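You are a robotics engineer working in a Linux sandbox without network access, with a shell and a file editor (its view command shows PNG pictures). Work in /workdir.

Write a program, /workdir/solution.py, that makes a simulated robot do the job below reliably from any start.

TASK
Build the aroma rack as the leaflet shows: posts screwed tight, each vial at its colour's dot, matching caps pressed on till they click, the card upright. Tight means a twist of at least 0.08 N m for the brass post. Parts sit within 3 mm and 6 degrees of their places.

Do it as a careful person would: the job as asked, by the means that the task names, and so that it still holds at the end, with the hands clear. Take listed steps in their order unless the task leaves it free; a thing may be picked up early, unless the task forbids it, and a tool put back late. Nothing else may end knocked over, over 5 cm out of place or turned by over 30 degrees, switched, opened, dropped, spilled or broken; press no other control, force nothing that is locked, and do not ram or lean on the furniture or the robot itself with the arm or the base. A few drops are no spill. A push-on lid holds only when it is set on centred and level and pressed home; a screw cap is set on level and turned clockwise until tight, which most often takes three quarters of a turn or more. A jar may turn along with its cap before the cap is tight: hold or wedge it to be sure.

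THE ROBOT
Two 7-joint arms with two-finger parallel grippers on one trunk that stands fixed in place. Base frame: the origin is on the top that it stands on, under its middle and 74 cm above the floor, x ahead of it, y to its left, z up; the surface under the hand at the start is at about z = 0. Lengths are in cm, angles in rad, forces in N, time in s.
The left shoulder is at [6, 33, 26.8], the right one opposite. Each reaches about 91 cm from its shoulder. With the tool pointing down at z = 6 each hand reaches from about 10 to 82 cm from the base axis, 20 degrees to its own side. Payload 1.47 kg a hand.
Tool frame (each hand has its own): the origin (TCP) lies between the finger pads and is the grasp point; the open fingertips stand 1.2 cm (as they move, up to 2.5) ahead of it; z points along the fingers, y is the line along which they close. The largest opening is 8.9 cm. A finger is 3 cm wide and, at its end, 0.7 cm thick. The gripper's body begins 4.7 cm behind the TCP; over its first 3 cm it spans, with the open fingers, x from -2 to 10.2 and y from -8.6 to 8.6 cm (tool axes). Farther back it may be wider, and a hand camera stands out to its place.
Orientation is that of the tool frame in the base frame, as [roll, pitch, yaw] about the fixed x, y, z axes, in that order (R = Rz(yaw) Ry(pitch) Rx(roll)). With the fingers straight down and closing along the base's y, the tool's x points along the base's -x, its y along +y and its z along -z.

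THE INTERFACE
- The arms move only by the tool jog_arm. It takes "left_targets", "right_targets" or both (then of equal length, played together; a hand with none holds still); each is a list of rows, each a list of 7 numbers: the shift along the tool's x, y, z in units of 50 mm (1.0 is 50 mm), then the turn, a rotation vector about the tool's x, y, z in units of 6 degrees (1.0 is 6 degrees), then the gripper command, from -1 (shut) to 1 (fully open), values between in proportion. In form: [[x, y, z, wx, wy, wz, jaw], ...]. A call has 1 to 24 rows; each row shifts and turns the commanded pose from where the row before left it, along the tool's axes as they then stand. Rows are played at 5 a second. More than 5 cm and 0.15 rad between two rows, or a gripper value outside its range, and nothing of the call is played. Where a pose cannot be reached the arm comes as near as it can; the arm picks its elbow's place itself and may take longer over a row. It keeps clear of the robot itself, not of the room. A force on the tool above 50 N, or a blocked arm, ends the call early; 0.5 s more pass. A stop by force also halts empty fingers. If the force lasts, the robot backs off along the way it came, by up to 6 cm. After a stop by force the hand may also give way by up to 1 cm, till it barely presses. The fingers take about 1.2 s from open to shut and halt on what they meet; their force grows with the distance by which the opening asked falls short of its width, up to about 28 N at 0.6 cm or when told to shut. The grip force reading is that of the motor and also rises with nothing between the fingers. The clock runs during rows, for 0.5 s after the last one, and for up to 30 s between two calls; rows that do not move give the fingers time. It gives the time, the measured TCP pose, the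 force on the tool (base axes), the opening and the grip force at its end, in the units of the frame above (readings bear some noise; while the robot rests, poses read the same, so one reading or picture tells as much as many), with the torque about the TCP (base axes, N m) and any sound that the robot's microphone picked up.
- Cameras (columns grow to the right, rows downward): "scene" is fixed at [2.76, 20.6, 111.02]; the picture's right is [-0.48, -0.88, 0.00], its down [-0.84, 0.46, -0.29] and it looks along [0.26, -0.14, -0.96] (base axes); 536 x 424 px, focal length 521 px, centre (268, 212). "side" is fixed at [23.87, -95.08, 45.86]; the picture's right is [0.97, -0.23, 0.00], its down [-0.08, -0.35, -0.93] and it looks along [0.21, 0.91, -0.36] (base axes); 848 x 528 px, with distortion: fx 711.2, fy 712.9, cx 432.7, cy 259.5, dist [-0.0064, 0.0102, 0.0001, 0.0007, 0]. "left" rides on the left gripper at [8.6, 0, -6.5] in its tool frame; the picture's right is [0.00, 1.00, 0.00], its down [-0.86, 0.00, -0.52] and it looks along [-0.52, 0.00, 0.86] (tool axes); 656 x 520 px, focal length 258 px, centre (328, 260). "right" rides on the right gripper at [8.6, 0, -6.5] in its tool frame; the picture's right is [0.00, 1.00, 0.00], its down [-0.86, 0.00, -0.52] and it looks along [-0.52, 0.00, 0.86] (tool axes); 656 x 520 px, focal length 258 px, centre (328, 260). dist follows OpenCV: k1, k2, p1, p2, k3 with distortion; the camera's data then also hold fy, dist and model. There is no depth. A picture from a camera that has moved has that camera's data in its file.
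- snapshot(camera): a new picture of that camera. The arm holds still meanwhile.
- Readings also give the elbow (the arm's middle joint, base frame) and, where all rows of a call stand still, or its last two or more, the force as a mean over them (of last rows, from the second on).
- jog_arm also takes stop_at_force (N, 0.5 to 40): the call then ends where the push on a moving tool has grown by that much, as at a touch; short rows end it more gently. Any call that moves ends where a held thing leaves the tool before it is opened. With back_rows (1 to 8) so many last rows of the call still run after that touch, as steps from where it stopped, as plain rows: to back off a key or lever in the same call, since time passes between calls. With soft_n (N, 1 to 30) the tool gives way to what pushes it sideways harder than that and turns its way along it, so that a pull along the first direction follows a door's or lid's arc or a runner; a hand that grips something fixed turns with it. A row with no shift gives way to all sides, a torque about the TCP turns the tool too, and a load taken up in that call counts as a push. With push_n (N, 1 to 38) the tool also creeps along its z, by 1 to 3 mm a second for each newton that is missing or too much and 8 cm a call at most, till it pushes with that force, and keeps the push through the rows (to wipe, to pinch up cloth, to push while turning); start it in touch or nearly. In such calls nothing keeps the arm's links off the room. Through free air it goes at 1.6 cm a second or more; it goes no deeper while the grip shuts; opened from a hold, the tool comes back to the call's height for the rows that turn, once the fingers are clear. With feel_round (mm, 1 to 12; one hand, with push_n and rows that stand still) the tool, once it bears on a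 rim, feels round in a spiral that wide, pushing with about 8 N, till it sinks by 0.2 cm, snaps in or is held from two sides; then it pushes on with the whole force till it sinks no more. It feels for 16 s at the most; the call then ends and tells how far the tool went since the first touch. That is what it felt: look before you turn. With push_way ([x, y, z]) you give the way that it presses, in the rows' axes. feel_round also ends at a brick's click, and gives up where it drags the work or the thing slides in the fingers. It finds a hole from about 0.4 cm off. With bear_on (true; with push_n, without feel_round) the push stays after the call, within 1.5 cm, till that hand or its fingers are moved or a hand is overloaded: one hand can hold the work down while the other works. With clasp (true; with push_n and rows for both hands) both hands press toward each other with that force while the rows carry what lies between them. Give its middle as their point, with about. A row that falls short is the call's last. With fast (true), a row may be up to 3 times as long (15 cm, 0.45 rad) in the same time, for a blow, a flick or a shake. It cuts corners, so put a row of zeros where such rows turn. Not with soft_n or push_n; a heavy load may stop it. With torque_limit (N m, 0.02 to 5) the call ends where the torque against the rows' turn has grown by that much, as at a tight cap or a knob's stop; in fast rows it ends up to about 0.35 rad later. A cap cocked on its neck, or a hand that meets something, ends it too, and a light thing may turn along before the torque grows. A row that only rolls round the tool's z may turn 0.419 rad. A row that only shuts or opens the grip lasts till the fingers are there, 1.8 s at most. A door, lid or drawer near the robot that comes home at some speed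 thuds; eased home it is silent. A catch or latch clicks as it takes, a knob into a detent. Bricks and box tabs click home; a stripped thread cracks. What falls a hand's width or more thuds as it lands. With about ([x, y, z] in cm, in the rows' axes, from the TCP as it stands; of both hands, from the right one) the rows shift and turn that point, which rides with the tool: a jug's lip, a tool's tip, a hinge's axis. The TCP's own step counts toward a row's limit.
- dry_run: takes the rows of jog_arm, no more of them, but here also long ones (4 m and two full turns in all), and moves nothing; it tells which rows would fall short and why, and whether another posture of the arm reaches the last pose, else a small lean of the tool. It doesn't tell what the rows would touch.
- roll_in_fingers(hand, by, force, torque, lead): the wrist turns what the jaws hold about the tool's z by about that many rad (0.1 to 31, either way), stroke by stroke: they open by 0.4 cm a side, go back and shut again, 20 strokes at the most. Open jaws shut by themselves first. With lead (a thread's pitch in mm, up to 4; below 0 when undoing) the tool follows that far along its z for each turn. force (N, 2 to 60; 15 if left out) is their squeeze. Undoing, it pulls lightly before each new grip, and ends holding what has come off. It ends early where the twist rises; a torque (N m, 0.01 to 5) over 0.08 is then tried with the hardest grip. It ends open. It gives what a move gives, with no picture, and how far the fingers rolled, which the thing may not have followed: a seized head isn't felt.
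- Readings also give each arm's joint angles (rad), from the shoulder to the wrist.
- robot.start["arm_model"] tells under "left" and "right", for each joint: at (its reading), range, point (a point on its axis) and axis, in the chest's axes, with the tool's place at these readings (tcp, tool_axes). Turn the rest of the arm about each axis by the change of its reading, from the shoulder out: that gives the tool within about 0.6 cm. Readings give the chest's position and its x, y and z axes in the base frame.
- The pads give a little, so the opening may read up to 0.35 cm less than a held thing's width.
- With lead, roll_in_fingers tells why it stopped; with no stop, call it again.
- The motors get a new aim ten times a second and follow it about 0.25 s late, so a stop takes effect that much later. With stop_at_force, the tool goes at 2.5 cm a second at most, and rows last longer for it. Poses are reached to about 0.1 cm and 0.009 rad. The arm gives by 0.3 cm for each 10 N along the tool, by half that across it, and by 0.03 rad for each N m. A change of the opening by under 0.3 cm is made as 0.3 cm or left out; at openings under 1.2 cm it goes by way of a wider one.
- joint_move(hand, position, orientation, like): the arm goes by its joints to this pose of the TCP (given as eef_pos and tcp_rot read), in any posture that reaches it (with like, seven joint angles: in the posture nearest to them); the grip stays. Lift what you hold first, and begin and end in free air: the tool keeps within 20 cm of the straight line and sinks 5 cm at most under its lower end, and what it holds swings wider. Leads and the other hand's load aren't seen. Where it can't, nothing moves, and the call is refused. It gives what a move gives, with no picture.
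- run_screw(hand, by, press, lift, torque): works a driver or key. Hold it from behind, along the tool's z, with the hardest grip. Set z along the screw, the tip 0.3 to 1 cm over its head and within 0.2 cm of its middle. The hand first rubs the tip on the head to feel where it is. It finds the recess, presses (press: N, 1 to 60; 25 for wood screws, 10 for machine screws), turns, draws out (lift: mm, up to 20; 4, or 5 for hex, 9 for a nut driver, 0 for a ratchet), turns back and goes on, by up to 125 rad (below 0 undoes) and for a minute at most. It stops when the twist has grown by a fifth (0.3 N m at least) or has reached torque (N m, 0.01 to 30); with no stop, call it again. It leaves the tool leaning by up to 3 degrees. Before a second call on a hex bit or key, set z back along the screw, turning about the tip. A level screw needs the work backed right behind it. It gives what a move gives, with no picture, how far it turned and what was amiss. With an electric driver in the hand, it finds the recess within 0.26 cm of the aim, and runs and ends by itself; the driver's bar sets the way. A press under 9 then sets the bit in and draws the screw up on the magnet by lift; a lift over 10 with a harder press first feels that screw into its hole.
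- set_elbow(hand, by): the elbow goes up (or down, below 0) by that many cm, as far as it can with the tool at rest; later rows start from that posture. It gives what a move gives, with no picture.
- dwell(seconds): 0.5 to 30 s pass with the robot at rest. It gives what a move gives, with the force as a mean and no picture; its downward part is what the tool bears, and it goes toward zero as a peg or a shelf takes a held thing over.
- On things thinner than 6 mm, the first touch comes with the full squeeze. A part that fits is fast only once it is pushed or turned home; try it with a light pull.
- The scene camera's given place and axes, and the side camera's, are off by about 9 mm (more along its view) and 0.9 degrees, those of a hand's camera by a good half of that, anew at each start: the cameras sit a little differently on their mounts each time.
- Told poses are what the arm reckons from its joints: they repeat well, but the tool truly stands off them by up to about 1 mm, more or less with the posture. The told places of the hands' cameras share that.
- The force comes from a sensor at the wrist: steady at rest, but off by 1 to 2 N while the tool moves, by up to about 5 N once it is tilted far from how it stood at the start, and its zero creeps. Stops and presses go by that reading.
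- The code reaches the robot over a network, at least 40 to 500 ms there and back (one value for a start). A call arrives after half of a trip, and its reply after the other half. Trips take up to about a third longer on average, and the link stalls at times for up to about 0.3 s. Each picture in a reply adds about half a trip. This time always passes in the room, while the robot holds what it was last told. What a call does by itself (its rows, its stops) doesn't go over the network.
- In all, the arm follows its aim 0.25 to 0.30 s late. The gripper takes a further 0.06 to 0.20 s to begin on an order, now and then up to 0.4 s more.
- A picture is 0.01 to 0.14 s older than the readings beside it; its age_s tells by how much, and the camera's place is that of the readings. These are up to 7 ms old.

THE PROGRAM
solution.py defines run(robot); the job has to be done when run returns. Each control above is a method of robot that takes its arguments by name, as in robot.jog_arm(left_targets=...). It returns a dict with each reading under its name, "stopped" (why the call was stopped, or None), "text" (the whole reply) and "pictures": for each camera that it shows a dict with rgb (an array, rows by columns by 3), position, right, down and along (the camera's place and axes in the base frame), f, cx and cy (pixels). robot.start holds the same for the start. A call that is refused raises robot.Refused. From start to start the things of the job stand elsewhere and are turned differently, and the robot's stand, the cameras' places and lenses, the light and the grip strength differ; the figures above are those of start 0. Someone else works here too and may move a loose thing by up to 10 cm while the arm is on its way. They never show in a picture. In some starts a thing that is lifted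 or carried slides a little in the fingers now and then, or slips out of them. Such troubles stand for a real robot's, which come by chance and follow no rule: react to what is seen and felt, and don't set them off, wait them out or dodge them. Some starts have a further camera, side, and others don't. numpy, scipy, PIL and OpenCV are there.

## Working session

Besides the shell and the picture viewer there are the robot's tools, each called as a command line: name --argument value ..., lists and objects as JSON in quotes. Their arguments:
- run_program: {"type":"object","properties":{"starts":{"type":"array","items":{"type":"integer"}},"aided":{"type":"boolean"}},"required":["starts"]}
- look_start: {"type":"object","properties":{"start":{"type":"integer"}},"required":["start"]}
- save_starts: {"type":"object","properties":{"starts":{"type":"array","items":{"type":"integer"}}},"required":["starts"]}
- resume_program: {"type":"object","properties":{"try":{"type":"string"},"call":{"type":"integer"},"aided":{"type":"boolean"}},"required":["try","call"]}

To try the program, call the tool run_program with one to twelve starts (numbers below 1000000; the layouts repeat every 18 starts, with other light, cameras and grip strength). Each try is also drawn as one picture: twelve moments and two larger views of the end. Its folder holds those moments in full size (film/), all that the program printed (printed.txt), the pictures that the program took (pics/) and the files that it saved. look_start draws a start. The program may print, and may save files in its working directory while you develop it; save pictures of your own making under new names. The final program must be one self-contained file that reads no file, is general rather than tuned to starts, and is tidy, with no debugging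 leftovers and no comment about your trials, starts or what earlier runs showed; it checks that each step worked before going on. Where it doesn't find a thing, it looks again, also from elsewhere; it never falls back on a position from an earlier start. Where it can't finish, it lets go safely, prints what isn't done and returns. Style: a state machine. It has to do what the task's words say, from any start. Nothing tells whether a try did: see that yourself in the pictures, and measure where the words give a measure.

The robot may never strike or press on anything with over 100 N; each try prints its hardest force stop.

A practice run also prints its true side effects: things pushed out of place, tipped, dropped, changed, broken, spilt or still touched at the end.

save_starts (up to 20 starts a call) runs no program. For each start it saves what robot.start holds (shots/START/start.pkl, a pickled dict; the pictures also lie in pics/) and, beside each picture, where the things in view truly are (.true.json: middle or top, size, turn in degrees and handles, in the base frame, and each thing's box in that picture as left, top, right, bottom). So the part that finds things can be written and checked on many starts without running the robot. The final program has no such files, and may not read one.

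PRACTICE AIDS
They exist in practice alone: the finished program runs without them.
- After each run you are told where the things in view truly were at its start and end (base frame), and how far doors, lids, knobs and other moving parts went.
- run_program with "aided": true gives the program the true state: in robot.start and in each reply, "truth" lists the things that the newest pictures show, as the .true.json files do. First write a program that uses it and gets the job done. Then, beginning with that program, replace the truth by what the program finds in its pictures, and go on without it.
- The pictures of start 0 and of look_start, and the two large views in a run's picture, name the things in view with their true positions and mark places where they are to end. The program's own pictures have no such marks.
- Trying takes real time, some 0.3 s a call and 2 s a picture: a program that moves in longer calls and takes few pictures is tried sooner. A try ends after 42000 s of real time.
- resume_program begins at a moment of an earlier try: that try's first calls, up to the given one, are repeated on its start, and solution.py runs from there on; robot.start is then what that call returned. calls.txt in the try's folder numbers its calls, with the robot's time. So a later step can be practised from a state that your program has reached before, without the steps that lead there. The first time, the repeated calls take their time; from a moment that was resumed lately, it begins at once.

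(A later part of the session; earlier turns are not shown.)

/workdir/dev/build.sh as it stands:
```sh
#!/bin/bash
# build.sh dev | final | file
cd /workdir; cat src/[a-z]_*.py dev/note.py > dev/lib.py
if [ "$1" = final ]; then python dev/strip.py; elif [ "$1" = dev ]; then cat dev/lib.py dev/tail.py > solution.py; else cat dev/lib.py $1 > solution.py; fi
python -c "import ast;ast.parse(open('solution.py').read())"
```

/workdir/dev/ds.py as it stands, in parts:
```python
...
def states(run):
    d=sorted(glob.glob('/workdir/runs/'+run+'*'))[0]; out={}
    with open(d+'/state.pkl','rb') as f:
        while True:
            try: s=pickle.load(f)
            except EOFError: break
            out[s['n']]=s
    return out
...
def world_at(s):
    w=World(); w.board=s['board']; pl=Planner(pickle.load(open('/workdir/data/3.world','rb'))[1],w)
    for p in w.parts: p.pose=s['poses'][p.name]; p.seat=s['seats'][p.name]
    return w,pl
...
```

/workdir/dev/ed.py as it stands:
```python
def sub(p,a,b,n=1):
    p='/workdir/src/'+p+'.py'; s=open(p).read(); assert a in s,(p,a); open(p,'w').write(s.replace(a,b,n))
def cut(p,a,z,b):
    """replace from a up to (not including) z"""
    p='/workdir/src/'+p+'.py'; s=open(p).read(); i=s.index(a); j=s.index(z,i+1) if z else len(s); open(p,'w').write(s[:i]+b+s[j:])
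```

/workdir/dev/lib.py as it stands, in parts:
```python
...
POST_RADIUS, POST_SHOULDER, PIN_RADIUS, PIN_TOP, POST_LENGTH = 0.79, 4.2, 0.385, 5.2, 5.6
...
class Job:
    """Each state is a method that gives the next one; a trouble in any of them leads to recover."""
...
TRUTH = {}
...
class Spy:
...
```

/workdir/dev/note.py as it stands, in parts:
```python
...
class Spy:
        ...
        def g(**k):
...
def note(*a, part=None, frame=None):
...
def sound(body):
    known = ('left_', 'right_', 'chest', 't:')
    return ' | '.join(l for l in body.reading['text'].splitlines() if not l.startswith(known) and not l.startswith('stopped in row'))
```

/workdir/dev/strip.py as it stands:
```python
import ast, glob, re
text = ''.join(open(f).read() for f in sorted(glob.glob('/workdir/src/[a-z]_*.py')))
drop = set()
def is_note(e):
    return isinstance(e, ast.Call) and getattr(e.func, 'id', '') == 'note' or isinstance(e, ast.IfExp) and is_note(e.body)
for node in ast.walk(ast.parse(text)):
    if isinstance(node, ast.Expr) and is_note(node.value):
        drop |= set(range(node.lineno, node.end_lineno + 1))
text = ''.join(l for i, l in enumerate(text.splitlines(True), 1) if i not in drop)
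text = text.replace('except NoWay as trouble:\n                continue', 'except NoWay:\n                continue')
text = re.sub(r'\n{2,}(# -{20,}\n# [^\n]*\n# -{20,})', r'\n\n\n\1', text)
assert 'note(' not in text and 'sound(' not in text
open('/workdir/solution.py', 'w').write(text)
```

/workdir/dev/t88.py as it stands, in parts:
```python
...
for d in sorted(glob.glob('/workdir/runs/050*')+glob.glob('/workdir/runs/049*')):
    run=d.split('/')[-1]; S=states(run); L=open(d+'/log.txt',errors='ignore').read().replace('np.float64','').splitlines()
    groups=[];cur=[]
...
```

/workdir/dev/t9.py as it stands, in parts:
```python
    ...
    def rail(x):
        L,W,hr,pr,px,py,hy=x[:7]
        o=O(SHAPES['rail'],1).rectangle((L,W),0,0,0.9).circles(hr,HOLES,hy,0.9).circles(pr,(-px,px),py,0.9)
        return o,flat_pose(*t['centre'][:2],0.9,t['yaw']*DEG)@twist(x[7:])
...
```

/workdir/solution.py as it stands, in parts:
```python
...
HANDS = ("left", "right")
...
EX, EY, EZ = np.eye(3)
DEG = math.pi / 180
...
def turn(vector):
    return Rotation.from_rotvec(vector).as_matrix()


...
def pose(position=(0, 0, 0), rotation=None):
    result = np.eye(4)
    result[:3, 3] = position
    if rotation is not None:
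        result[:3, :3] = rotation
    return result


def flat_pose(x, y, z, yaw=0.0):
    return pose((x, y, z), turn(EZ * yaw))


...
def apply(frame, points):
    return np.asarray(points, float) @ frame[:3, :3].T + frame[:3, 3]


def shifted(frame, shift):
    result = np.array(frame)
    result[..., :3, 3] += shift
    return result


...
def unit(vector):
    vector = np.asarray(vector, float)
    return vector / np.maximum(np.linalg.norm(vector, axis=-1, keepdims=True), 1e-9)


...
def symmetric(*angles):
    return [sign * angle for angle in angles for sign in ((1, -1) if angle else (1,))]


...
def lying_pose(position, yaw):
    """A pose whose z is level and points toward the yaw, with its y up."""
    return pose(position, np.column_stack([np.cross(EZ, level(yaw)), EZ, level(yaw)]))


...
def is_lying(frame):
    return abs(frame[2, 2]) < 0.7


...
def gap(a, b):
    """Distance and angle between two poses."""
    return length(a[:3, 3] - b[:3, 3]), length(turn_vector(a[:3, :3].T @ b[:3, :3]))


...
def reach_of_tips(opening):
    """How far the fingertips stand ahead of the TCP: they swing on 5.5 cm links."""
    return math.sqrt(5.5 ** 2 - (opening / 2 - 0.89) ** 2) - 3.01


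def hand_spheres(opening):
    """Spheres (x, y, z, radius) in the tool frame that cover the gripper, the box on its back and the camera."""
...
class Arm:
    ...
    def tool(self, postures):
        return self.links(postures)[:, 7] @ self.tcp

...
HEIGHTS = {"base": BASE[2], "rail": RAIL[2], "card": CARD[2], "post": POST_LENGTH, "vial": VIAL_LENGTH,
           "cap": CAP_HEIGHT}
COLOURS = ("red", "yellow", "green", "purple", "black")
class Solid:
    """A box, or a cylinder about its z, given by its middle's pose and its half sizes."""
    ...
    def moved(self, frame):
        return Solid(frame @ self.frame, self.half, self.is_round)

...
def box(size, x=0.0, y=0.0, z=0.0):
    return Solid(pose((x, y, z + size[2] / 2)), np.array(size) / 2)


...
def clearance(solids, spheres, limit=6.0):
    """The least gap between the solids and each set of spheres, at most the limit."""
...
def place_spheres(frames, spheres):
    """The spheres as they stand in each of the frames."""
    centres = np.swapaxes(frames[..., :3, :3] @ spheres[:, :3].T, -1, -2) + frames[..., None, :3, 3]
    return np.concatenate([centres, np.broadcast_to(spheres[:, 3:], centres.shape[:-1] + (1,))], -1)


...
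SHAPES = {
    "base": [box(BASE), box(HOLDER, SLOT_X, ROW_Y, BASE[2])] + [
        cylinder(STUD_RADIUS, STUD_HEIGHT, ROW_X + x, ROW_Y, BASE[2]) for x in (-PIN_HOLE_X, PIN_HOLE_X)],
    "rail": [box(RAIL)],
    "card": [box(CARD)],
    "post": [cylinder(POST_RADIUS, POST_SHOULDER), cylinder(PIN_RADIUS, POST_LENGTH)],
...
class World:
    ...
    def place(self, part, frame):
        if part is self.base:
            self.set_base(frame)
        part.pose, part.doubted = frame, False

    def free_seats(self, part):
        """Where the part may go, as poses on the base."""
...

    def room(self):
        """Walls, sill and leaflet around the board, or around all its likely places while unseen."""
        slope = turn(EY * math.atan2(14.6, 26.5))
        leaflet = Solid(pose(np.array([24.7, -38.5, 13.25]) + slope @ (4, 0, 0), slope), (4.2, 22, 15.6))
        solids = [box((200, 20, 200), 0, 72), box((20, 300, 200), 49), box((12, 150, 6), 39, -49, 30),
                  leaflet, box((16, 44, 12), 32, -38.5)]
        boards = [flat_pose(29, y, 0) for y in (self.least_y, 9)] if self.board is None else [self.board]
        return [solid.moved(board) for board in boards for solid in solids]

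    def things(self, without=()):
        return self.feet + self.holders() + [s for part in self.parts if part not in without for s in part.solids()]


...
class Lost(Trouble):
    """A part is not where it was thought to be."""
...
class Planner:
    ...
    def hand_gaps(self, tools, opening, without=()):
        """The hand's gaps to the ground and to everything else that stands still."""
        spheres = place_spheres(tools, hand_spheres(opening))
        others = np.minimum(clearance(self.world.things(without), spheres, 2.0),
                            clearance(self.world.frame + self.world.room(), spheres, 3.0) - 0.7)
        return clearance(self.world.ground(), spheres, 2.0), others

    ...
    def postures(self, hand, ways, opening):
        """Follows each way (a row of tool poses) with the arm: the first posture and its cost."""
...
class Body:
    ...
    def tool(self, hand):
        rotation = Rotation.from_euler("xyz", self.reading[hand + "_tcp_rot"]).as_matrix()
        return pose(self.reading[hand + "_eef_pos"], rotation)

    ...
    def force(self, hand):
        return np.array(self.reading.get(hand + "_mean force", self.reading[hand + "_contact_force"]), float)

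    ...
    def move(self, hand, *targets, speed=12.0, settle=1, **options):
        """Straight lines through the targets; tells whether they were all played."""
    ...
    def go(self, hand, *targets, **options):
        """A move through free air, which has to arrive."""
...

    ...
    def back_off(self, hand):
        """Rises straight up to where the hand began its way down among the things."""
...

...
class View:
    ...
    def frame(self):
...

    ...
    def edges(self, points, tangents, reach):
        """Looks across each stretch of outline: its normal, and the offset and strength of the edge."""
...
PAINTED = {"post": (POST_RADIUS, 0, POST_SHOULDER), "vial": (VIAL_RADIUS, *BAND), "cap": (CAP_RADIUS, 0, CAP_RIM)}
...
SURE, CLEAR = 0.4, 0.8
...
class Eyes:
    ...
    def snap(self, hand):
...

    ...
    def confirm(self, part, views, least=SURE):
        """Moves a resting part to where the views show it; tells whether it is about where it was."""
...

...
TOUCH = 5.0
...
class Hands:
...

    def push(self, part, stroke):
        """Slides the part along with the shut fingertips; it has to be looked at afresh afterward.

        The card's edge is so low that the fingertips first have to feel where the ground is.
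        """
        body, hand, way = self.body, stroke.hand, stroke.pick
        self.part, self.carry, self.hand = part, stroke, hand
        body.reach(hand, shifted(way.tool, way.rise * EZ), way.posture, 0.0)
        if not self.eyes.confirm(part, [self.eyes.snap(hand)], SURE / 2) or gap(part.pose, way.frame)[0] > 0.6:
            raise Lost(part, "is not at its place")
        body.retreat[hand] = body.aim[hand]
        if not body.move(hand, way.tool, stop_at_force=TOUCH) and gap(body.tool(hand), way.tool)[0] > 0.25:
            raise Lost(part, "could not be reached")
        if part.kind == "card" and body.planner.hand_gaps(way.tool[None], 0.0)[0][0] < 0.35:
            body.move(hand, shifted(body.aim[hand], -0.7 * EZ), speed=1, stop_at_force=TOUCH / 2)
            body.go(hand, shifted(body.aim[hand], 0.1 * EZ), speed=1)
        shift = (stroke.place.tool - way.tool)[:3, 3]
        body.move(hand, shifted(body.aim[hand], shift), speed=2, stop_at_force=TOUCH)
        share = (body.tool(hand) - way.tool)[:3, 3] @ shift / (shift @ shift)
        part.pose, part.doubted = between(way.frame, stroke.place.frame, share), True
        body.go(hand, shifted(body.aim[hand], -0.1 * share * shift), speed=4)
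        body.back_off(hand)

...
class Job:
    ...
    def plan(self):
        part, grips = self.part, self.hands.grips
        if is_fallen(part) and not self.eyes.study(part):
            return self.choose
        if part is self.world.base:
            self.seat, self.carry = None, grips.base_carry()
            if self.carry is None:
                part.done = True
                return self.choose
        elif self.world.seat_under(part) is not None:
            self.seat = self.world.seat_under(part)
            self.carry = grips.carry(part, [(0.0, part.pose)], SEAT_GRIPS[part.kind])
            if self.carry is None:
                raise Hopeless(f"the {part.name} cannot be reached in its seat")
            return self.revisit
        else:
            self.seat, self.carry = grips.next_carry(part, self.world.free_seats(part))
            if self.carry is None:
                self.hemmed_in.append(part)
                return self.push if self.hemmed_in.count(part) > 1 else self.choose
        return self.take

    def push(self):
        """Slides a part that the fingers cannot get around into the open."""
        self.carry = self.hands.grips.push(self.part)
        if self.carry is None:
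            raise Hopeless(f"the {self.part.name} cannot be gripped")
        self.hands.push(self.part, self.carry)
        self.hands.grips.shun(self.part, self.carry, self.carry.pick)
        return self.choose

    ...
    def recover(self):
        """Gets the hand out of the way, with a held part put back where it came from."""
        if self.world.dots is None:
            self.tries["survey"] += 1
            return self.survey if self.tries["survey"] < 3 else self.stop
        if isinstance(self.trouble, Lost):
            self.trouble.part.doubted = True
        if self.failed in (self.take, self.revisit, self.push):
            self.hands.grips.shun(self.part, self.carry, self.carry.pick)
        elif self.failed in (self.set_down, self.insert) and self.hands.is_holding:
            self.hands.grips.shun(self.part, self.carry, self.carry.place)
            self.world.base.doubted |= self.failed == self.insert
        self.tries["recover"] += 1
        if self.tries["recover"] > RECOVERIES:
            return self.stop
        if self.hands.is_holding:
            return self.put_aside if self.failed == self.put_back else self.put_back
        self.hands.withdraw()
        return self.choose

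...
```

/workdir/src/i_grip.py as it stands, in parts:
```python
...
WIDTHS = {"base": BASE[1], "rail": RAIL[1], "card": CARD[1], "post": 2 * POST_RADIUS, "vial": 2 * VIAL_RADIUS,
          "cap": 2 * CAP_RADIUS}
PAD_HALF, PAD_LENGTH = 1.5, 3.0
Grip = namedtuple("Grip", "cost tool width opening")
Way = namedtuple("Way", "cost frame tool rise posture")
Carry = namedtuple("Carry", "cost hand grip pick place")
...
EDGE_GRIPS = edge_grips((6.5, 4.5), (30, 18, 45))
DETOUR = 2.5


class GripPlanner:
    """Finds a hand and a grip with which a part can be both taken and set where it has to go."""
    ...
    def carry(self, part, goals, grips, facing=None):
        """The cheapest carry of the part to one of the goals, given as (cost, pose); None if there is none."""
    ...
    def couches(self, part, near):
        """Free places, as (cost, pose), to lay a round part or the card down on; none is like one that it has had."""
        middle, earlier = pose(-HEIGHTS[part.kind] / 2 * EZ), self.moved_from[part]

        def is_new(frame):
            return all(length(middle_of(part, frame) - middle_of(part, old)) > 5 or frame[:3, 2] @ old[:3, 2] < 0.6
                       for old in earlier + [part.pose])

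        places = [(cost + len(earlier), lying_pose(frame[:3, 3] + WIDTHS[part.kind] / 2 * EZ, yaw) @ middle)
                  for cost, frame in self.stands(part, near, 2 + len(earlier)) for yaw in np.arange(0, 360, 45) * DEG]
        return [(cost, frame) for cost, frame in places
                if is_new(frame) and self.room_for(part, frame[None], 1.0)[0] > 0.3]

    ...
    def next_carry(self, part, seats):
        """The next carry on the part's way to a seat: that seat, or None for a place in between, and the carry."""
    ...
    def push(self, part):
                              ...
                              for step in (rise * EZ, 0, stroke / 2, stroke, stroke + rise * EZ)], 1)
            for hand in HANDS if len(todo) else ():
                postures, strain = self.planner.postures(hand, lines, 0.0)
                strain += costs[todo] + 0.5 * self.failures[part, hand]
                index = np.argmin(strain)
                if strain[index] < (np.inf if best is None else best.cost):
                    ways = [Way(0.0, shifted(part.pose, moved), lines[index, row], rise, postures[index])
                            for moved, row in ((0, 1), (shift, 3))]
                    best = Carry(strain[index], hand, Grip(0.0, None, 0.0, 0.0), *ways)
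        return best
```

View /workdir/v/a.png

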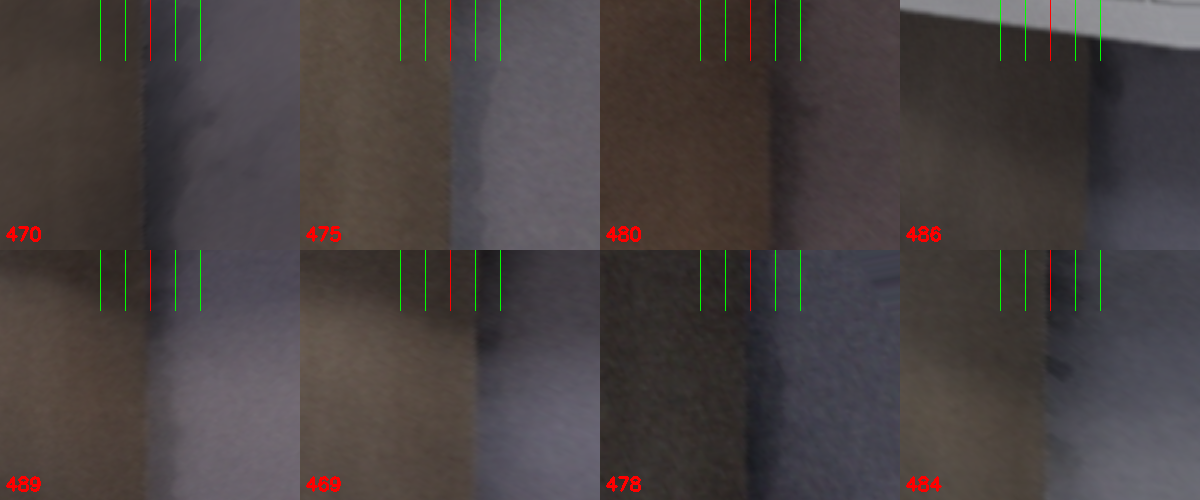

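```bash
cd /workdir/dev; cat tail.py; cat note.py | head -70; cat > _e.py <<'EOF'
from ed import *
cut('c_world','    def room(self):','    def things(self','''    def around_board(self, solids):
        """The solids placed around the board, or around all its likely places while it is unseen."""
        boards = [flat_pose(29, y, 0) for y in (self.least_y, 9)] if self.board is None else [self.board]
        return [solid.moved(board) for board in boards for solid in solids]

    def walls(self):
        return self.around_board([box((200, 20, 200), 0, 72), box((20, 300, 200), 49)])

    def room(self):
        """The walls, the sill, the leaflet and its prop."""
        slope = turn(EY * math.atan2(14.6, 26.5))
        leaflet = Solid(pose(np.array([24.7, -38.5, 13.25]) + slope @ (4, 0, 0), slope), (4.2, 22, 15.6))
        return self.walls() + self.around_board([box((12, 150, 6), 39, -49, 30), leaflet, box((16, 44, 12), 32, -38.5)])

''')
sub('i_grip','''        """Free places, as (cost, pose), to lay a round part or the card down on; none is like one that it has had."""
''','''        """Free places, as (cost, pose), to lay a round part or the card down on; none is like one that it has had.

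        A round part is best laid across the board, so that it cannot roll off one of the long edges.
        """
''')
sub('i_grip','''        places = [(cost + len(earlier), lying_pose(frame[:3, 3] + WIDTHS[part.kind] / 2 * EZ, yaw) @ middle)
''','''        places = [(cost + len(earlier) + 0.8 * abs(math.sin(yaw)) * (part.kind in PAINTED),
                   lying_pose(frame[:3, 3] + WIDTHS[part.kind] / 2 * EZ, yaw) @ middle)
''')
open('/workdir/src/i_grip.py','a').write('''
    def roll(self, part):
        """A stroke of the shut fingertips over a round part by a wall that rolls it out; None if there is none.

        The hand keeps to the near side of the part, so its margins are checked a step back from the wall.
        """
        if part.kind not in PAINTED or not is_lying(part.pose):
            return None
        radius, middle = WIDTHS[part.kind] / 2, apply(part.pose, SHAPES[part.kind][0].frame[:3, 3])
        across = unit(np.cross(EZ, part.pose[:3, 2]))
        behind, ahead = clearance(self.world.walls(), np.array([[(*middle + way, 0)] for way in (-across, across)]), 9)
        if abs(ahead - behind) < 1.0:
            return None
        way, carries = across * np.sign(ahead - behind), []
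        for lean, sense, hand in itertools.product((28 * DEG, 23 * DEG), (1, -1), HANDS):
            normal, slope = EZ * math.cos(lean) + way * math.sin(lean), way * math.cos(lean) - EZ * math.sin(lean)
            reach = (radius * (1 + math.sin(lean)) - 0.15) / math.cos(lean)
            start = pose(middle + (radius + reach_of_tips(0.0)) * normal + (PAD_HALF - reach) * slope,
                         np.column_stack([sense * slope, np.cross(-normal, sense * slope), -normal]))
            end = shifted(start, 0.85 * reach * (way + slope))
            spheres = place_spheres(start, hand_spheres(0.0))
            line = np.array([shifted(start, STEP_BACK * way + 6 * EZ), shifted(start, STEP_BACK * way),
                             shifted(end, STEP_BACK * way)])
            if (((spheres[:, :3] - middle) @ way - spheres[:, 3]).min() > -radius
                    and np.min(self.planner.hand_gaps(line, 0.0, [part])) > 0.05):
                (posture,), (cost,) = self.planner.postures(hand, line[None], 0.0)
                ways = Way(0.0, part.pose, start, 6.0, posture), Way(0.0, shifted(part.pose, reach * way), end, 6.0, None)
                carries += [Carry(cost + 0.5 * self.failures[part, hand], hand, SHUT, *ways)] * int(cost < np.inf)
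        return min(carries, key=lambda carry: carry.cost, default=None)
''')
sub('i_grip','hand, Grip(0.0, None, 0.0, 0.0), *ways)','hand, SHUT, *ways)')
sub('i_grip','DETOUR = 2.5\n','SHUT = Grip(0.0, None, 0.0, 0.0)\nDETOUR, STEP_BACK = 2.5, 3.0\n')
cut('j_hands','    def push(self, part, stroke):','        if not body.move(hand, way.tool, stop_at_force=TOUCH) and','''    def poise(self, part, stroke, aside=0.0):
        """Brings the shut fingertips over the start of a stroke and looks whether the part is still there."""
        body, hand, way = self.body, stroke.hand, stroke.pick
        self.part, self.carry, self.hand = part, stroke, hand
        body.reach(hand, shifted(way.tool, way.rise * EZ + aside), way.posture, 0.0)
        if not self.eyes.confirm(part, [self.eyes.snap(hand)], SURE / 2) or gap(part.pose, way.frame)[0] > 0.6:
            raise Lost(part, "is not at its place")
        body.retreat[hand] = body.aim[hand]

    def roll(self, part, stroke):
        """Lays the shut fingertips lightly on a round part and draws them back, so that it rolls along."""
        body, hand, start = self.body, stroke.hand, stroke.pick.tool
        way, inward = unit((stroke.place.frame - stroke.pick.frame)[:3, 3]), start[:3, 2]
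        self.poise(part, stroke, STEP_BACK * way)
        part.doubted = True
        body.go(hand, shifted(start, -0.6 * inward), stop_at_force=TOUCH)
        if body.move(hand, shifted(start, 0.4 * inward), speed=0.4, stop_at_force=TOUCH / 2):
            raise Lost(part, "is not under the fingertips")
        note("laid on", (body.tool(hand) - start)[:3, 3] @ inward, body.force(hand), sound(body))
        end = shifted(body.aim[hand], (stroke.place.tool - start)[:3, 3])
        body.move(hand, end, shifted(end, 2.0 * (way + EZ)), speed=4)
        part.pose = stroke.place.frame
        body.back_off(hand)

    def push(self, part, stroke):
        """Slides the part along with the shut fingertips; it has to be looked at afresh afterward.

        The card's edge is so low that the fingertips first have to feel where the ground is.
        """
        body, hand, way = self.body, stroke.hand, stroke.pick
        self.poise(part, stroke)
''')
sub('z_job','return self.push if self.hemmed_in','return self.roll if self.hemmed_in')
sub('z_job','''    def push(self):
''','''    def roll(self):
        """Rolls a round part away from a wall; what does not lie by one is pushed instead."""
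        self.carry = self.hands.grips.roll(self.part)
        if self.carry is None:
            return self.push
        note("ROLL", self.part.name, self.carry.hand, self.carry.cost, self.part.pose[:3, 3])
        self.hands.roll(self.part, self.carry)
        return self.choose

    def push(self):
''')
sub('z_job','(self.take, self.revisit, self.push)','(self.take, self.revisit, self.roll, self.push)')
EOF
python _e.py && cd .. && dev/build.sh dev && cp data/final_053.py solution.py && cd dev && cat > t95.py <<'EOF'
from ds import *
S=states('051_start470'); s=S[sorted(S)[45]]
for kind in ('post','vial'):
  for Y in (-11.5,-5,10,30,45):
    out=[]
    for X in (38.2,37.2,36,35,34,32.5,31,29):
        w,pl=world_at(s); g=GripPlanner(pl); p=w.posts[1] if kind=='post' else w.vials[0]; p.seat=None; w.dots=list(COLOURS)
        r=WIDTHS[kind]/2
        p.pose=w.board@lying_pose((X-r,Y+(2 if kind=='vial' else 0),r),math.pi/2)@pose(-HEIGHTS[kind]/2*EZ)
        c=g.roll(p); t0=time.time(); seat,k=g.next_carry(p,w.free_seats(p)) 
        out.append(f"{X}:{'-' if c is None else c.hand[0]+format(c.cost,'.1f')}/{'-' if k is None else k.hand[0]+format(k.cost,'.1f')}")
    print(kind,Y,*out,flush=True)
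EOF
timeout 570 python t95.py
```

```text
def run(robot):
    job = Job(Spy(robot)); TRUTH['eyes'] = job.eyes
    job.run(); note('END')

import pickle, os, sys
np.set_printoptions(precision=2, suppress=True, linewidth=200)
TRUTH = {}
NAMES = dict(zip(COLOURS, ('cherry', 'lemon', 'mint', 'violet', 'pepper')))
class Spy:
    def __init__(self, robot):
        self._r = robot; self.start = robot.start; self.Refused = robot.Refused; self.n = 0; self.t = 0; self.pics = 0
        TRUTH['spy'] = self
    def __getattr__(self, name):
        f = getattr(self._r, name)
        def g(**k):
            self.n += 1; self.pics += name == 'snapshot'
            try: r = f(**k)
            except self.Refused as e:
                if name == 'joint_move':
                    b = TRUTH['eyes'].body
                    note('REFUSED', k['hand'], 'from', b.posture(k['hand']), 'like', np.array(k['like']), 'at', np.array(k['position']), 'other', b.posture(OTHER[k['hand']]), b.opening(k['hand']))
                raise
            self.t = r.get('t', self.t)
            if r.get('truth'): TRUTH['now'] = r['truth']
            if name == 'snapshot' and 'eyes' in TRUTH:
                e = TRUTH['eyes']; h = k['camera']; p = dict(r['pictures'][h]); p['rgb'] = cv2.imencode('.png', np.asarray(p['rgb']))[1]
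                with open('state.pkl', 'ab') as f_:
                    pickle.dump(dict(n=self.pics, hand=h, pic=p, mounts=dict(e.mounts), tfc=e.tool_from_camera[h], opening=e.body.opening(h), board=e.world.board,
                        poses={q.name: q.pose for q in e.world.parts}, seats={q.name: q.seat for q in e.world.parts}, truth=r.get('truth'), load=e.body.load[h] and (e.body.load[h][0].name, e.body.load[h][1]),
                        q={x: e.body.posture(x) for x in HANDS}), f_)
            return r
        return g
def note(*a, part=None, frame=None):
    extra = ''
    if part is not None and 'now' in TRUTH:
        name = {'vial': NAMES.get(part.colour), 'cap': part.colour}.get(part.kind, part.kind)
        c = middle_of(part, frame)
        ts = [t for t in TRUTH['now'] if name in t['name']]
        if ts:
            t = min(ts, key=lambda t: length(c - t['centre'])); extra = f"| err {c - t['centre']} tilt {t['tilt']} est {tilt(frame)/DEG:.1f}"
            if a[0] == 'in hand':
                b = TRUTH['eyes'].body; h = [h for h in HANDS if b.load[h]][0]; extra += f" true in hand {apply(inverse(b.tool(h)), t['centre'])}"
    s = TRUTH.get('spy')
    if s is None: return
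    with open('log.txt', 'a') as f_:
        print(' '.join(str(y) for y in [f'[{s.n} {s.t:.0f}s p{s.pics}]', *[f'{x:.2f}' if isinstance(x, (float, np.floating)) else x for x in a], extra]).replace('\n', ''), file=f_)

def sound(body):
    known = ('left_', 'right_', 'chest', 't:')
    return ' | '.join(l for l in body.reading['text'].splitlines() if not l.startswith(known) and not l.startswith('stopped in row'))
post -11.5 38.2:-/- 37.2:-/- 36:-/- 35:-/- 34:-/- 32.5:-/- 31:-/l6.2 29:-/l4.7
post -5 38.2:l0.3/- 37.2:l0.3/- 36:l0.3/- 35:l0.3/- 34:l0.3/- 32.5:l0.3/l3.0 31:l0.4/l2.8 29:-/l2.7
post 10 38.2:r0.4/- 37.2:r0.3/- 36:r0.3/- 35:r0.3/- 34:r0.3/- 32.5:r0.3/r3.1 31:r0.3/r2.8 29:-/l2.7
post 30 38.2:l1.3/- 37.2:l1.2/- 36:l1.2/- 35:l1.3/- 34:l1.6/l7.2 32.5:l1.7/l4.0 31:l1.4/l1.4 29:-/l0.9
post 45 38.2:l0.9/- 37.2:l0.9/- 36:l0.8/- 35:l0.8/- 34:l0.8/l6.4 32.5:l0.8/l2.9 31:l0.8/l1.0 29:-/l0.5
vial -11.5 38.2:-/- 37.2:-/- 36:-/- 35:-/- 34:-/- 32.5:-/- 31:-/l6.2 29:-/l3.4
vial -5 38.2:l0.3/- 37.2:l0.3/- 36:l0.3/- 35:l0.3/- 34:l0.3/- 32.5:l0.3/- 31:l0.3/l6.2 29:-/l2.7
vial 10 38.2:r0.3/- 37.2:r0.3/- 36:r0.3/- 35:r0.3/- 34:r0.3/- 32.5:r0.3/l7.4 31:r0.3/l2.6 29:-/l1.6
vial 30 38.2:l1.3/- 37.2:l1.4/- 36:l1.4/- 35:l1.4/- 34:l1.5/- 32.5:l1.8/l6.3 31:l1.9/l1.4 29:-/l0.9
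vial 45 38.2:l0.8/- 37.2:l0.8/- 36:l0.8/- 35:l0.8/- 34:l0.8/- 32.5:l0.7/l7.4 31:l0.7/l2.8 29:-/l2.7
```

```bash
cd /workdir/dev; cat > _e.py <<'EOF'
from ed import *
cut('i_grip','    def roll(self, part):',None,'''    def roll(self, part):
        """A stroke of the shut fingertips over a round part by a wall that rolls it out; None if there is none.

        The hand reaches no farther than is known to be free, so its margins are checked a step back from the wall.
        """
        if part.kind not in PAINTED or not is_lying(part.pose):
            return None
        radius, middle = WIDTHS[part.kind] / 2, apply(part.pose, SHAPES[part.kind][0].frame[:3, 3])
        across = unit(np.cross(EZ, part.pose[:3, 2]))
        gaps = clearance(self.world.walls(), np.array([[(*middle + step * across, 0)] for step in (-1, 1)]), 12)
        if abs(gaps[1] - gaps[0]) < 1.0:
            return None
        way, free, carries = across * np.sign(gaps[1] - gaps[0]), max(radius, gaps.mean() - 1.3), []
        for lean, swing, sense in itertools.product(np.radians((23, 28)), np.radians(symmetric(0, 8, 16)), (1, -1)):
            slope = way * math.cos(lean) - EZ * math.sin(lean)
            normal = np.cross(slope, np.cross(EZ, way))
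            reach = min(2.7, (free + radius * math.sin(lean) - 0.2) / math.cos(lean))
            tips = middle + radius * normal + (PAD_HALF - reach) * slope
            rotation = turn(swing * slope) @ np.column_stack([sense * slope, np.cross(sense * slope, normal), -normal])
            start = pose(tips - reach_of_tips(0.0) * rotation[:, 2], rotation)
            end, spheres = shifted(start, 0.85 * reach * (way + slope)), place_spheres(start, hand_spheres(0.0))
            line = shifted([shifted(start, ROLL_RISE * EZ), start, end], STEP_BACK * way)
            if (((middle - spheres[:, :3]) @ way + spheres[:, 3]).max() > free
                    or np.min(self.planner.hand_gaps(line, 0.0, [part])) < 0.05):
                continue
            for hand in HANDS:
                (posture,), (cost,) = self.planner.postures(hand, line[None], 0.0)
                ways = [Way(0.0, shifted(part.pose, moved * way), tool, ROLL_RISE, posture)
                        for moved, tool in ((0, start), (reach, end))]
                carries.append(Carry(cost + 2 * abs(swing) + 0.5 * self.failures[part, hand], hand, SHUT, *ways))
        return min((carry for carry in carries if carry.cost < np.inf), key=lambda carry: carry.cost, default=None)
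''')
sub('i_grip','DETOUR, STEP_BACK = 2.5, 3.0\n','DETOUR, STEP_BACK, ROLL_RISE = 2.5, 3.0, 6.0\n')
EOF
python _e.py && cd .. && dev/build.sh dev && cp data/final_053.py solution.py && cd dev && sed -i 's/(-11.5,-5,10,30,45)/(-13,-11.5,-9,10)/' t95.py && timeout 570 python t95.py
```

```text
post -13 38.2:-/- 37.2:-/- 36:-/- 35:-/- 34:-/- 32.5:-/- 31:-/l6.2 29:-/r7.9
post -11.5 38.2:-/- 37.2:-/- 36:-/- 35:-/- 34:-/- 32.5:-/- 31:-/l6.2 29:-/l4.7
post -9 38.2:l0.8/- 37.2:l0.8/- 36:l0.8/- 35:l0.8/- 34:-/- 32.5:-/- 31:-/l6.2 29:-/l3.4
post 10 38.2:r0.4/- 37.2:r0.3/- 36:r0.3/- 35:r0.3/- 34:r0.3/- 32.5:r0.3/r3.1 31:r0.3/r2.8 29:r0.3/l2.7
vial -13 38.2:r4.4/- 37.2:r4.4/- 36:r4.4/- 35:-/- 34:-/- 32.5:-/- 31:-/l6.2 29:-/l6.2
vial -11.5 38.2:l0.9/- 37.2:l0.9/- 36:l0.9/- 35:-/- 34:-/- 32.5:-/- 31:-/l6.2 29:-/l3.4
vial -9 38.2:l0.4/- 37.2:l0.4/- 36:l0.4/- 35:l0.4/- 34:l0.4/- 32.5:l0.4/- 31:l0.3/l6.2 29:l0.3/l2.7
vial 10 38.2:r0.3/- 37.2:r0.4/- 36:r0.3/- 35:r0.3/- 34:r0.3/- 32.5:r0.3/l7.4 31:r0.3/l2.6 29:r0.3/l1.6
```

```bash
cd /workdir/dev; cat > t96.py <<'EOF'
from ds import *
S=states('051_start470'); s=S[sorted(S)[45]]
for Y,X in ((-11.5,38.2),(-11.5,34),(-9,34)):
    w,pl=world_at(s); g=GripPlanner(pl); part=w.posts[1]; part.seat=None
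    r=radius=POST_RADIUS
    part.pose=w.board@lying_pose((X-r,Y,r),math.pi/2)@pose(-HEIGHTS['post']/2*EZ)
    middle=apply(part.pose, SHAPES['post'][0].frame[:3, 3]); way=-w.board[:3,0]; free=max(r,39-X+r-1.3)
    print(Y,X,'free',free)
    for lean, swing, sense in itertools.product(np.radians((18,23, 28)), np.radians((0,8,16,24,-8)), (-1,1)):
        slope = way * math.cos(lean) - EZ * math.sin(lean)
        normal = np.cross(slope, np.cross(EZ, way))
        reach = min(2.7, (free + radius * math.sin(lean) - 0.2) / math.cos(lean))
        tips = middle + radius * normal + (PAD_HALF - reach) * slope
        rotation = turn(swing * slope) @ np.column_stack([sense * slope, np.cross(sense * slope, normal), -normal])
        start = pose(tips - reach_of_tips(0.0) * rotation[:, 2], rotation)
        end, spheres = shifted(start, 0.85 * reach * (way + slope)), place_spheres(start, hand_spheres(0.0))
        line = shifted([shifted(start, ROLL_RISE * EZ), start, end], STEP_BACK * way)
        over=((middle - spheres[:, :3]) @ way + spheres[:, 3]).max()-free
        if sense<0: continue
        print(round(lean/DEG),round(swing/DEG),'z',rotation[:,2],'over %.2f'%over,*pl.hand_gaps(line,0.0,[part]),[pl.postures(h,line[None],0.0)[1][0].round(1) for h in HANDS])
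EOF
python t96.py | sed 's/np.float64//g'
```

```text
-11.5 38.2 free 0.79
18 0 z [ 0.31  0.   -0.95] over 0.54 [2.   0.9  0.67] [-1.8 -1.8 -1.8] [(inf), (inf)]
18 8 z [ 0.31 -0.14 -0.94] over 0.61 [2.   0.82 0.59] [-0.38 -0.38 -0.38] [(inf), (inf)]
18 16 z [ 0.3  -0.28 -0.91] over 0.75 [2.   0.74 0.51] [0.73 0.73 0.73] [(inf), (inf)]
18 24 z [ 0.28 -0.41 -0.87] over 0.95 [2.   0.67 0.44] [1.86 1.86 1.86] [(1.4), (1.2)]
18 -8 z [ 0.31  0.14 -0.94] over 0.61 [2.   0.82 0.59] [-3.91 -3.93 -3.93] [(inf), (inf)]
23 0 z [ 0.39  0.   -0.92] over -0.22 [2.   0.75 0.42] [-1.8 -1.8 -1.8] [(inf), (inf)]
23 8 z [ 0.39 -0.14 -0.91] over -0.18 [2.   0.67 0.34] [-0.38 -0.38 -0.38] [(inf), (inf)]
23 16 z [ 0.38 -0.28 -0.88] over -0.15 [2.   0.59 0.27] [0.73 0.73 0.73] [(inf), (inf)]
23 24 z [ 0.36 -0.41 -0.84] over 0.05 [2.   0.52 0.19] [1.86 1.86 1.86] [(1.2), (0.9)]
23 -8 z [ 0.39  0.14 -0.91] over -0.18 [2.   0.67 0.34] [-3.44 -3.93 -3.93] [(inf), (inf)]
28 0 z [ 0.47  0.   -0.88] over -0.22 [2.   0.61 0.18] [-1.8 -1.8 -1.8] [(inf), (inf)]
28 8 z [ 0.46 -0.14 -0.87] over -0.18 [2.   0.54 0.1 ] [-0.38 -0.38 -0.38] [(inf), (inf)]
28 16 z [ 0.45 -0.28 -0.85] over -0.14 [2.   0.46 0.03] [0.73 0.73 0.73] [(inf), (inf)]
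28 24 z [ 0.43 -0.41 -0.81] over -0.10 [ 2.    0.39 -0.04] [1.86 1.25 0.82] [(1.2), (0.7)]
28 -8 z [ 0.46  0.14 -0.87] over -0.18 [2.   0.54 0.1 ] [-3.44 -3.93 -3.93] [(inf), (inf)]
-11.5 34 free 4.49
18 0 z [ 0.31  0.   -0.95] over -1.42 [2.   1.47 0.76] [-1.78 -1.8  -1.62] [(inf), (inf)]
18 8 z [ 0.31 -0.14 -0.94] over -1.35 [2.   1.39 0.68] [-0.38 -0.38 -0.57] [(inf), (inf)]
18 16 z [ 0.3  -0.28 -0.91] over -1.22 [2.   1.31 0.6 ] [ 0.73  0.73 -0.55] [(inf), (inf)]
18 24 z [ 0.28 -0.41 -0.87] over -1.02 [2.   1.23 0.52] [ 1.86  1.86 -0.53] [(1.1), (0.7)]
18 -8 z [ 0.31  0.14 -0.94] over -1.35 [2.   1.39 0.68] [-3.44 -3.93 -3.19] [(inf), (inf)]
23 0 z [ 0.39  0.   -0.92] over -2.33 [2.   1.42 0.52] [-1.6 -1.8 -1.6] [(inf), (inf)]
23 8 z [ 0.39 -0.14 -0.91] over -2.30 [2.   1.34 0.44] [-0.38 -0.38 -0.64] [(inf), (inf)]
23 16 z [ 0.38 -0.28 -0.88] over -2.26 [2.   1.27 0.37] [ 0.73  0.73 -0.65] [(inf), (inf)]
23 24 z [ 0.36 -0.41 -0.84] over -2.07 [2.   1.19 0.29] [ 1.86  1.86 -0.66] [(1.3), (0.7)]
23 -8 z [ 0.39  0.14 -0.91] over -2.30 [2.   1.34 0.44] [-3.13 -3.59 -2.75] [(inf), (inf)]
28 0 z [ 0.47  0.   -0.88] over -2.49 [2.   1.37 0.29] [-1.6 -1.8 -1.6] [(inf), (inf)]
28 8 z [ 0.46 -0.14 -0.87] over -2.46 [2.   1.29 0.22] [-0.38 -0.38 -0.63] [(inf), (inf)]
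28 16 z [ 0.45 -0.28 -0.85] over -2.42 [2.   1.22 0.14] [ 0.73  0.73 -0.7 ] [(inf), (inf)]
28 24 z [ 0.43 -0.41 -0.81] over -2.38 [2.   1.15 0.07] [ 1.86  1.86 -0.77] [(1.1), (0.7)]
28 -8 z [ 0.46  0.14 -0.87] over -2.46 [2.   1.29 0.22] [-2.75 -3.44 -2.75] [(inf), (inf)]
-9 34 free 4.49
18 0 z [ 0.31  0.   -0.95] over -1.42 [2.   1.46 0.76] [ 0.71  0.7  -0.55] [(inf), (inf)]
18 8 z [ 0.31 -0.14 -0.94] over -1.35 [2.   1.38 0.68] [ 2.    2.   -0.51] [(0.5), (0.6)]
18 16 z [ 0.3  -0.28 -0.91] over -1.22 [2.   1.31 0.6 ] [ 2.    2.   -0.52] [(0.9), (0.4)]
18 24 z [ 0.28 -0.41 -0.87] over -1.02 [2.   1.23 0.52] [ 2.    2.   -0.49] [(0.9), (0.6)]
18 -8 z [ 0.31  0.14 -0.94] over -1.35 [2.   1.38 0.68] [-0.94 -1.43 -0.87] [(inf), (inf)]
23 0 z [ 0.39  0.   -0.92] over -2.33 [2.   1.42 0.52] [ 0.82  0.7  -0.65] [(inf), (inf)]
23 8 z [ 0.39 -0.14 -0.91] over -2.30 [2.   1.34 0.44] [ 2.    2.   -0.54] [(0.6), (0.6)]
23 16 z [ 0.38 -0.28 -0.88] over -2.26 [2.   1.26 0.37] [ 2.    2.   -0.42] [(0.9), (0.4)]
23 24 z [ 0.36 -0.41 -0.84] over -2.07 [2.   1.19 0.29] [ 2.    2.   -0.44] [(0.9), (0.4)]
23 -8 z [ 0.39  0.14 -0.91] over -2.30 [2.   1.34 0.44] [-0.85 -1.36 -0.68] [(inf), (inf)]
28 0 z [ 0.47  0.   -0.88] over -2.49 [2.   1.37 0.29] [ 0.9   0.7  -0.58] [(inf), (inf)]
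28 8 z [ 0.46 -0.14 -0.87] over -2.46 [2.   1.29 0.22] [ 2.    2.   -0.54] [(0.8), (0.6)]
28 16 z [ 0.45 -0.28 -0.85] over -2.42 [2.   1.22 0.14] [ 2.    2.   -0.42] [(0.8), (0.4)]
28 24 z [ 0.43 -0.41 -0.81] over -2.38 [2.   1.15 0.07] [ 2.   2.  -0.3] [(0.9), (0.4)]
28 -8 z [ 0.46  0.14 -0.87] over -2.46 [2.   1.29 0.22] [-0.61 -1.05 -0.63] [(inf), (inf)]
```

```bash
cd /workdir/dev; cat > _e.py <<'EOF'
from ed import *
sub('i_grip','''        for lean, swing, sense in itertools.product(np.radians((23, 28)), np.radians(symmetric(0, 8, 16)), (1, -1)):
''','''        for lean, swing, sense in itertools.product(np.radians((23, 27)), np.radians(symmetric(0, 11, 22)), (1, -1)):
''')
sub('i_grip','''            tips = middle + radius * normal + (PAD_HALF - reach) * slope
''','''            tips = middle + (radius + 0.6 * abs(swing)) * normal + (PAD_HALF - reach) * slope
''')
EOF
python _e.py && cd .. && dev/build.sh dev && cd dev && sed -i 's/p.seat=None;/p.seat=None; w.rail.pose=None;/; s/(-13,-11.5,-9,10)/(-12.5,-11.5,-9)/' t95.py && timeout 570 python t95.py
```

```text
post -12.5 38.2:-/- 37.2:-/- 36:-/- 35:-/- 34:-/- 32.5:-/- 31:-/l6.2 29:-/r3.0
post -11.5 38.2:r1.6/- 37.2:r1.5/- 36:r1.5/- 35:r1.5/- 34:r1.5/- 32.5:r1.5/- 31:r1.5/l6.2 29:r1.5/l2.7
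post -9 38.2:l0.8/- 37.2:l0.8/- 36:r0.9/- 35:r0.9/- 34:r0.9/- 32.5:r0.9/- 31:r0.9/l6.2 29:r0.9/l2.7
vial -12.5 38.2:r1.4/- 37.2:r1.2/- 36:r1.2/- 35:r1.2/- 34:r1.2/- 32.5:r1.2/- 31:r1.2/l6.2 29:r1.2/l2.6
vial -11.5 38.2:l0.9/- 37.2:l1.0/- 36:r1.0/- 35:r1.0/- 34:r1.0/- 32.5:r1.0/- 31:r1.0/l6.2 29:r1.0/l2.7
vial -9 38.2:l0.4/- 37.2:l0.4/- 36:l0.4/- 35:l0.4/- 34:l0.4/- 32.5:l0.4/- 31:l0.3/l6.2 29:l0.3/l2.7
```

resume_program --try "053_start518" --call 280 --aided true

```text
start 518: the program crashed; ended at 608 s after 0 calls; force stops 0; side effects: none; picture: runs/056_start518/film.png
truly, at the start (base frame, cm): aroma rack base middle [19.3, 1.1, 2.6], turned -90.0 degrees; holed rail middle [34.1, 0.0, 1.4], turned 75.0 degrees; cherry vial middle [27.0, 26.1, 5.8], turned -90.0 degrees; lemon vial middle [24.0, 33.1, 5.8], turned -90.0 degrees; mint vial middle [34.0, 26.1, 5.8], turned -90.0 degrees; violet vial middle [17.0, 33.1, 5.8], turned -90.0 degrees; pepper vial middle [31.0, 33.1, 5.8], turned -90.0 degrees; key card middle [39.2, -26.9, 5.4], turned -90.0 degrees; brass post middle [11.3, 23.4, 1.1], turned -180.0 degrees; brass post middle [16.9, -23.2, 1.7], turned 51.0 degrees; red vial cap middle [22.2, -34.0, 1.8], turned 1.0 degrees; yellow vial cap middle [26.7, -21.5, 1.8], turned 62.0 degrees; green vial cap middle [35.6, -34.4, 1.8], turned -47.0 degrees; purple vial cap middle [35.0, -24.2, 1.8], turned -173.0 degrees; black vial cap middle [18.5, -29.2, 1.8], turned 46.0 degrees; aroma rack leaflet middle [57.4, -36.4, 13.3], turned -89.0 degrees
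truly, at the end (base frame, cm): aroma rack base middle [19.2, 1.1, 2.6], turned -90.0 degrees; holed rail middle [34.1, 0.0, 1.4], turned 75.0 degrees; cherry vial middle [27.0, 26.1, 5.8], turned -90.0 degrees; lemon vial middle [24.0, 33.1, 5.8], turned -90.0 degrees; mint vial middle [34.0, 26.1, 5.8], turned -90.0 degrees; violet vial middle [17.0, 33.1, 5.8], turned -90.0 degrees; pepper vial middle [31.0, 33.1, 5.8], turned -90.0 degrees; key card middle [39.2, -26.8, 5.4], turned -90.0 degrees; brass post middle [19.4, 17.7, 5.9], turned 170.0 degrees; brass post middle [67.0, -10.4, 0.8], turned -180.0 degrees; red vial cap middle [22.2, -34.0, 1.8], turned 1.0 degrees; yellow vial cap middle [26.7, -21.5, 1.8], turned 62.0 degrees; green vial cap middle [35.6, -34.4, 1.8], turned -47.0 degrees; purple vial cap middle [35.0, -24.2, 1.8], turned -173.0 degrees; black vial cap middle [18.5, -29.2, 1.8], turned 46.0 degrees
Traceback (most recent call last):
  File "solution.py", line 2924, in run
    job = Job(Spy(robot)); TRUTH['eyes'] = job.eyes
  File "solution.py", line 2649, in __init__
    self.eyes = Eyes(self.body)
                ~~~~^^^^^^^^^^^
  File "solution.py", line 1622, in __init__
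    self.tool_from_camera = {hand: inverse(camera_pose(body.reading["pictures"][hand])) @ body.tool(hand)
                                                       ~~~~~~~~~~~~~~~~~~~~~~~~^^^^^^
KeyError: 'left'
```

```bash
cd /workdir; cp data/final_053.py solution.py; d=$(ls -d runs/056*); sed -e 's/np.float64//g; s/  */ /g' $d/log.txt | cut -c1-190 | head -70
```

```text
sed: can't read runs/056_start518/log.txt: No such file or directory
```

```bash
cd /workdir; cat > dev/p18.py <<'EOF'

def run(robot):
    spy = Spy(robot); spy.start = dict(robot.start)
    spy.start['pictures'] = {h: robot.snapshot(camera=h)['pictures'][h] for h in HANDS}
    job = Job(spy); TRUTH['eyes'] = job.eyes
    plain = job.choose
    def choose():
        if job.world.rail.done: return job.stop
        return plain()
    job.choose = choose
    job.run(); note('END')
EOF
dev/build.sh dev/p18.py
```

```text
(no output)
```

resume_program --try "053_start518" --call 280 --aided true

```text
start 518: the program ran to its end; ended at 1414 s after 458 calls; force stops 0; side effects: none; picture: runs/057_start518/film.png
truly, at the start (base frame, cm): aroma rack base middle [19.3, 1.1, 2.6], turned -90.0 degrees; holed rail middle [34.1, 0.0, 1.4], turned 75.0 degrees; cherry vial middle [27.0, 26.1, 5.8], turned -90.0 degrees; lemon vial middle [24.0, 33.1, 5.8], turned -90.0 degrees; mint vial middle [34.0, 26.1, 5.8], turned -90.0 degrees; violet vial middle [17.0, 33.1, 5.8], turned -90.0 degrees; pepper vial middle [31.0, 33.1, 5.8], turned -90.0 degrees; key card middle [39.2, -26.9, 5.4], turned -90.0 degrees; brass post middle [11.3, 23.4, 1.1], turned -180.0 degrees; brass post middle [16.9, -23.2, 1.7], turned 51.0 degrees; red vial cap middle [22.2, -34.0, 1.8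], turned 1.0 degrees; yellow vial cap middle [26.7, -21.5, 1.8], turned 62.0 degrees; green vial cap middle [35.6, -34.4, 1.8], turned -47.0 degrees; purple vial cap middle [35.0, -24.2, 1.8], turned -173.0 degrees; black vial cap middle [18.5, -29.2, 1.8], turned 46.0 degrees; aroma rack leaflet middle [57.4, -36.4, 13.3], turned -89.0 degrees
truly, at the end (base frame, cm): aroma rack base middle [24.4, 1.2, 2.6], turned -100.0 degrees; holed rail middle [34.1, 0.0, 1.4], turned 75.0 degrees; cherry vial middle [27.0, 26.1, 5.8], turned -90.0 degrees; lemon vial middle [24.0, 33.1, 5.8], turned -90.0 degrees; mint vial middle [34.0, 26.1, 5.8], turned -90.0 degrees; violet vial middle [17.0, 33.1, 5.8], turned -90.0 degrees; pepper vial middle [31.0, 33.1, 5.8], turned -90.0 degrees; key card middle [39.2, -26.9, 5.4], turned -90.0 degrees; brass post middle [27.5, 17.5, 5.9], turned 159.0 degrees; brass post middle [66.9, -10.4, 0.8], turned -180.0 degrees; red vial cap middle [22.2, -34.0, 1.8], turned 1.0 degrees; yellow vial cap middle [26.7, -21.5, 1.8], turned 62.0 degrees; green vial cap middle [35.6, -34.4, 1.8], turned -47.0 degrees; purple vial cap middle [35.0, -24.2, 1.8], turned -173.0 degrees; black vial cap middle [18.5, -29.2, 1.8], turned 46.0 degrees
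Not done (the post 2 could not be fitted): post 2, rail, red vial, yellow vial, green vial, purple vial, black vial, red cap, yellow cap, green cap, purple cap, black cap, card.
```

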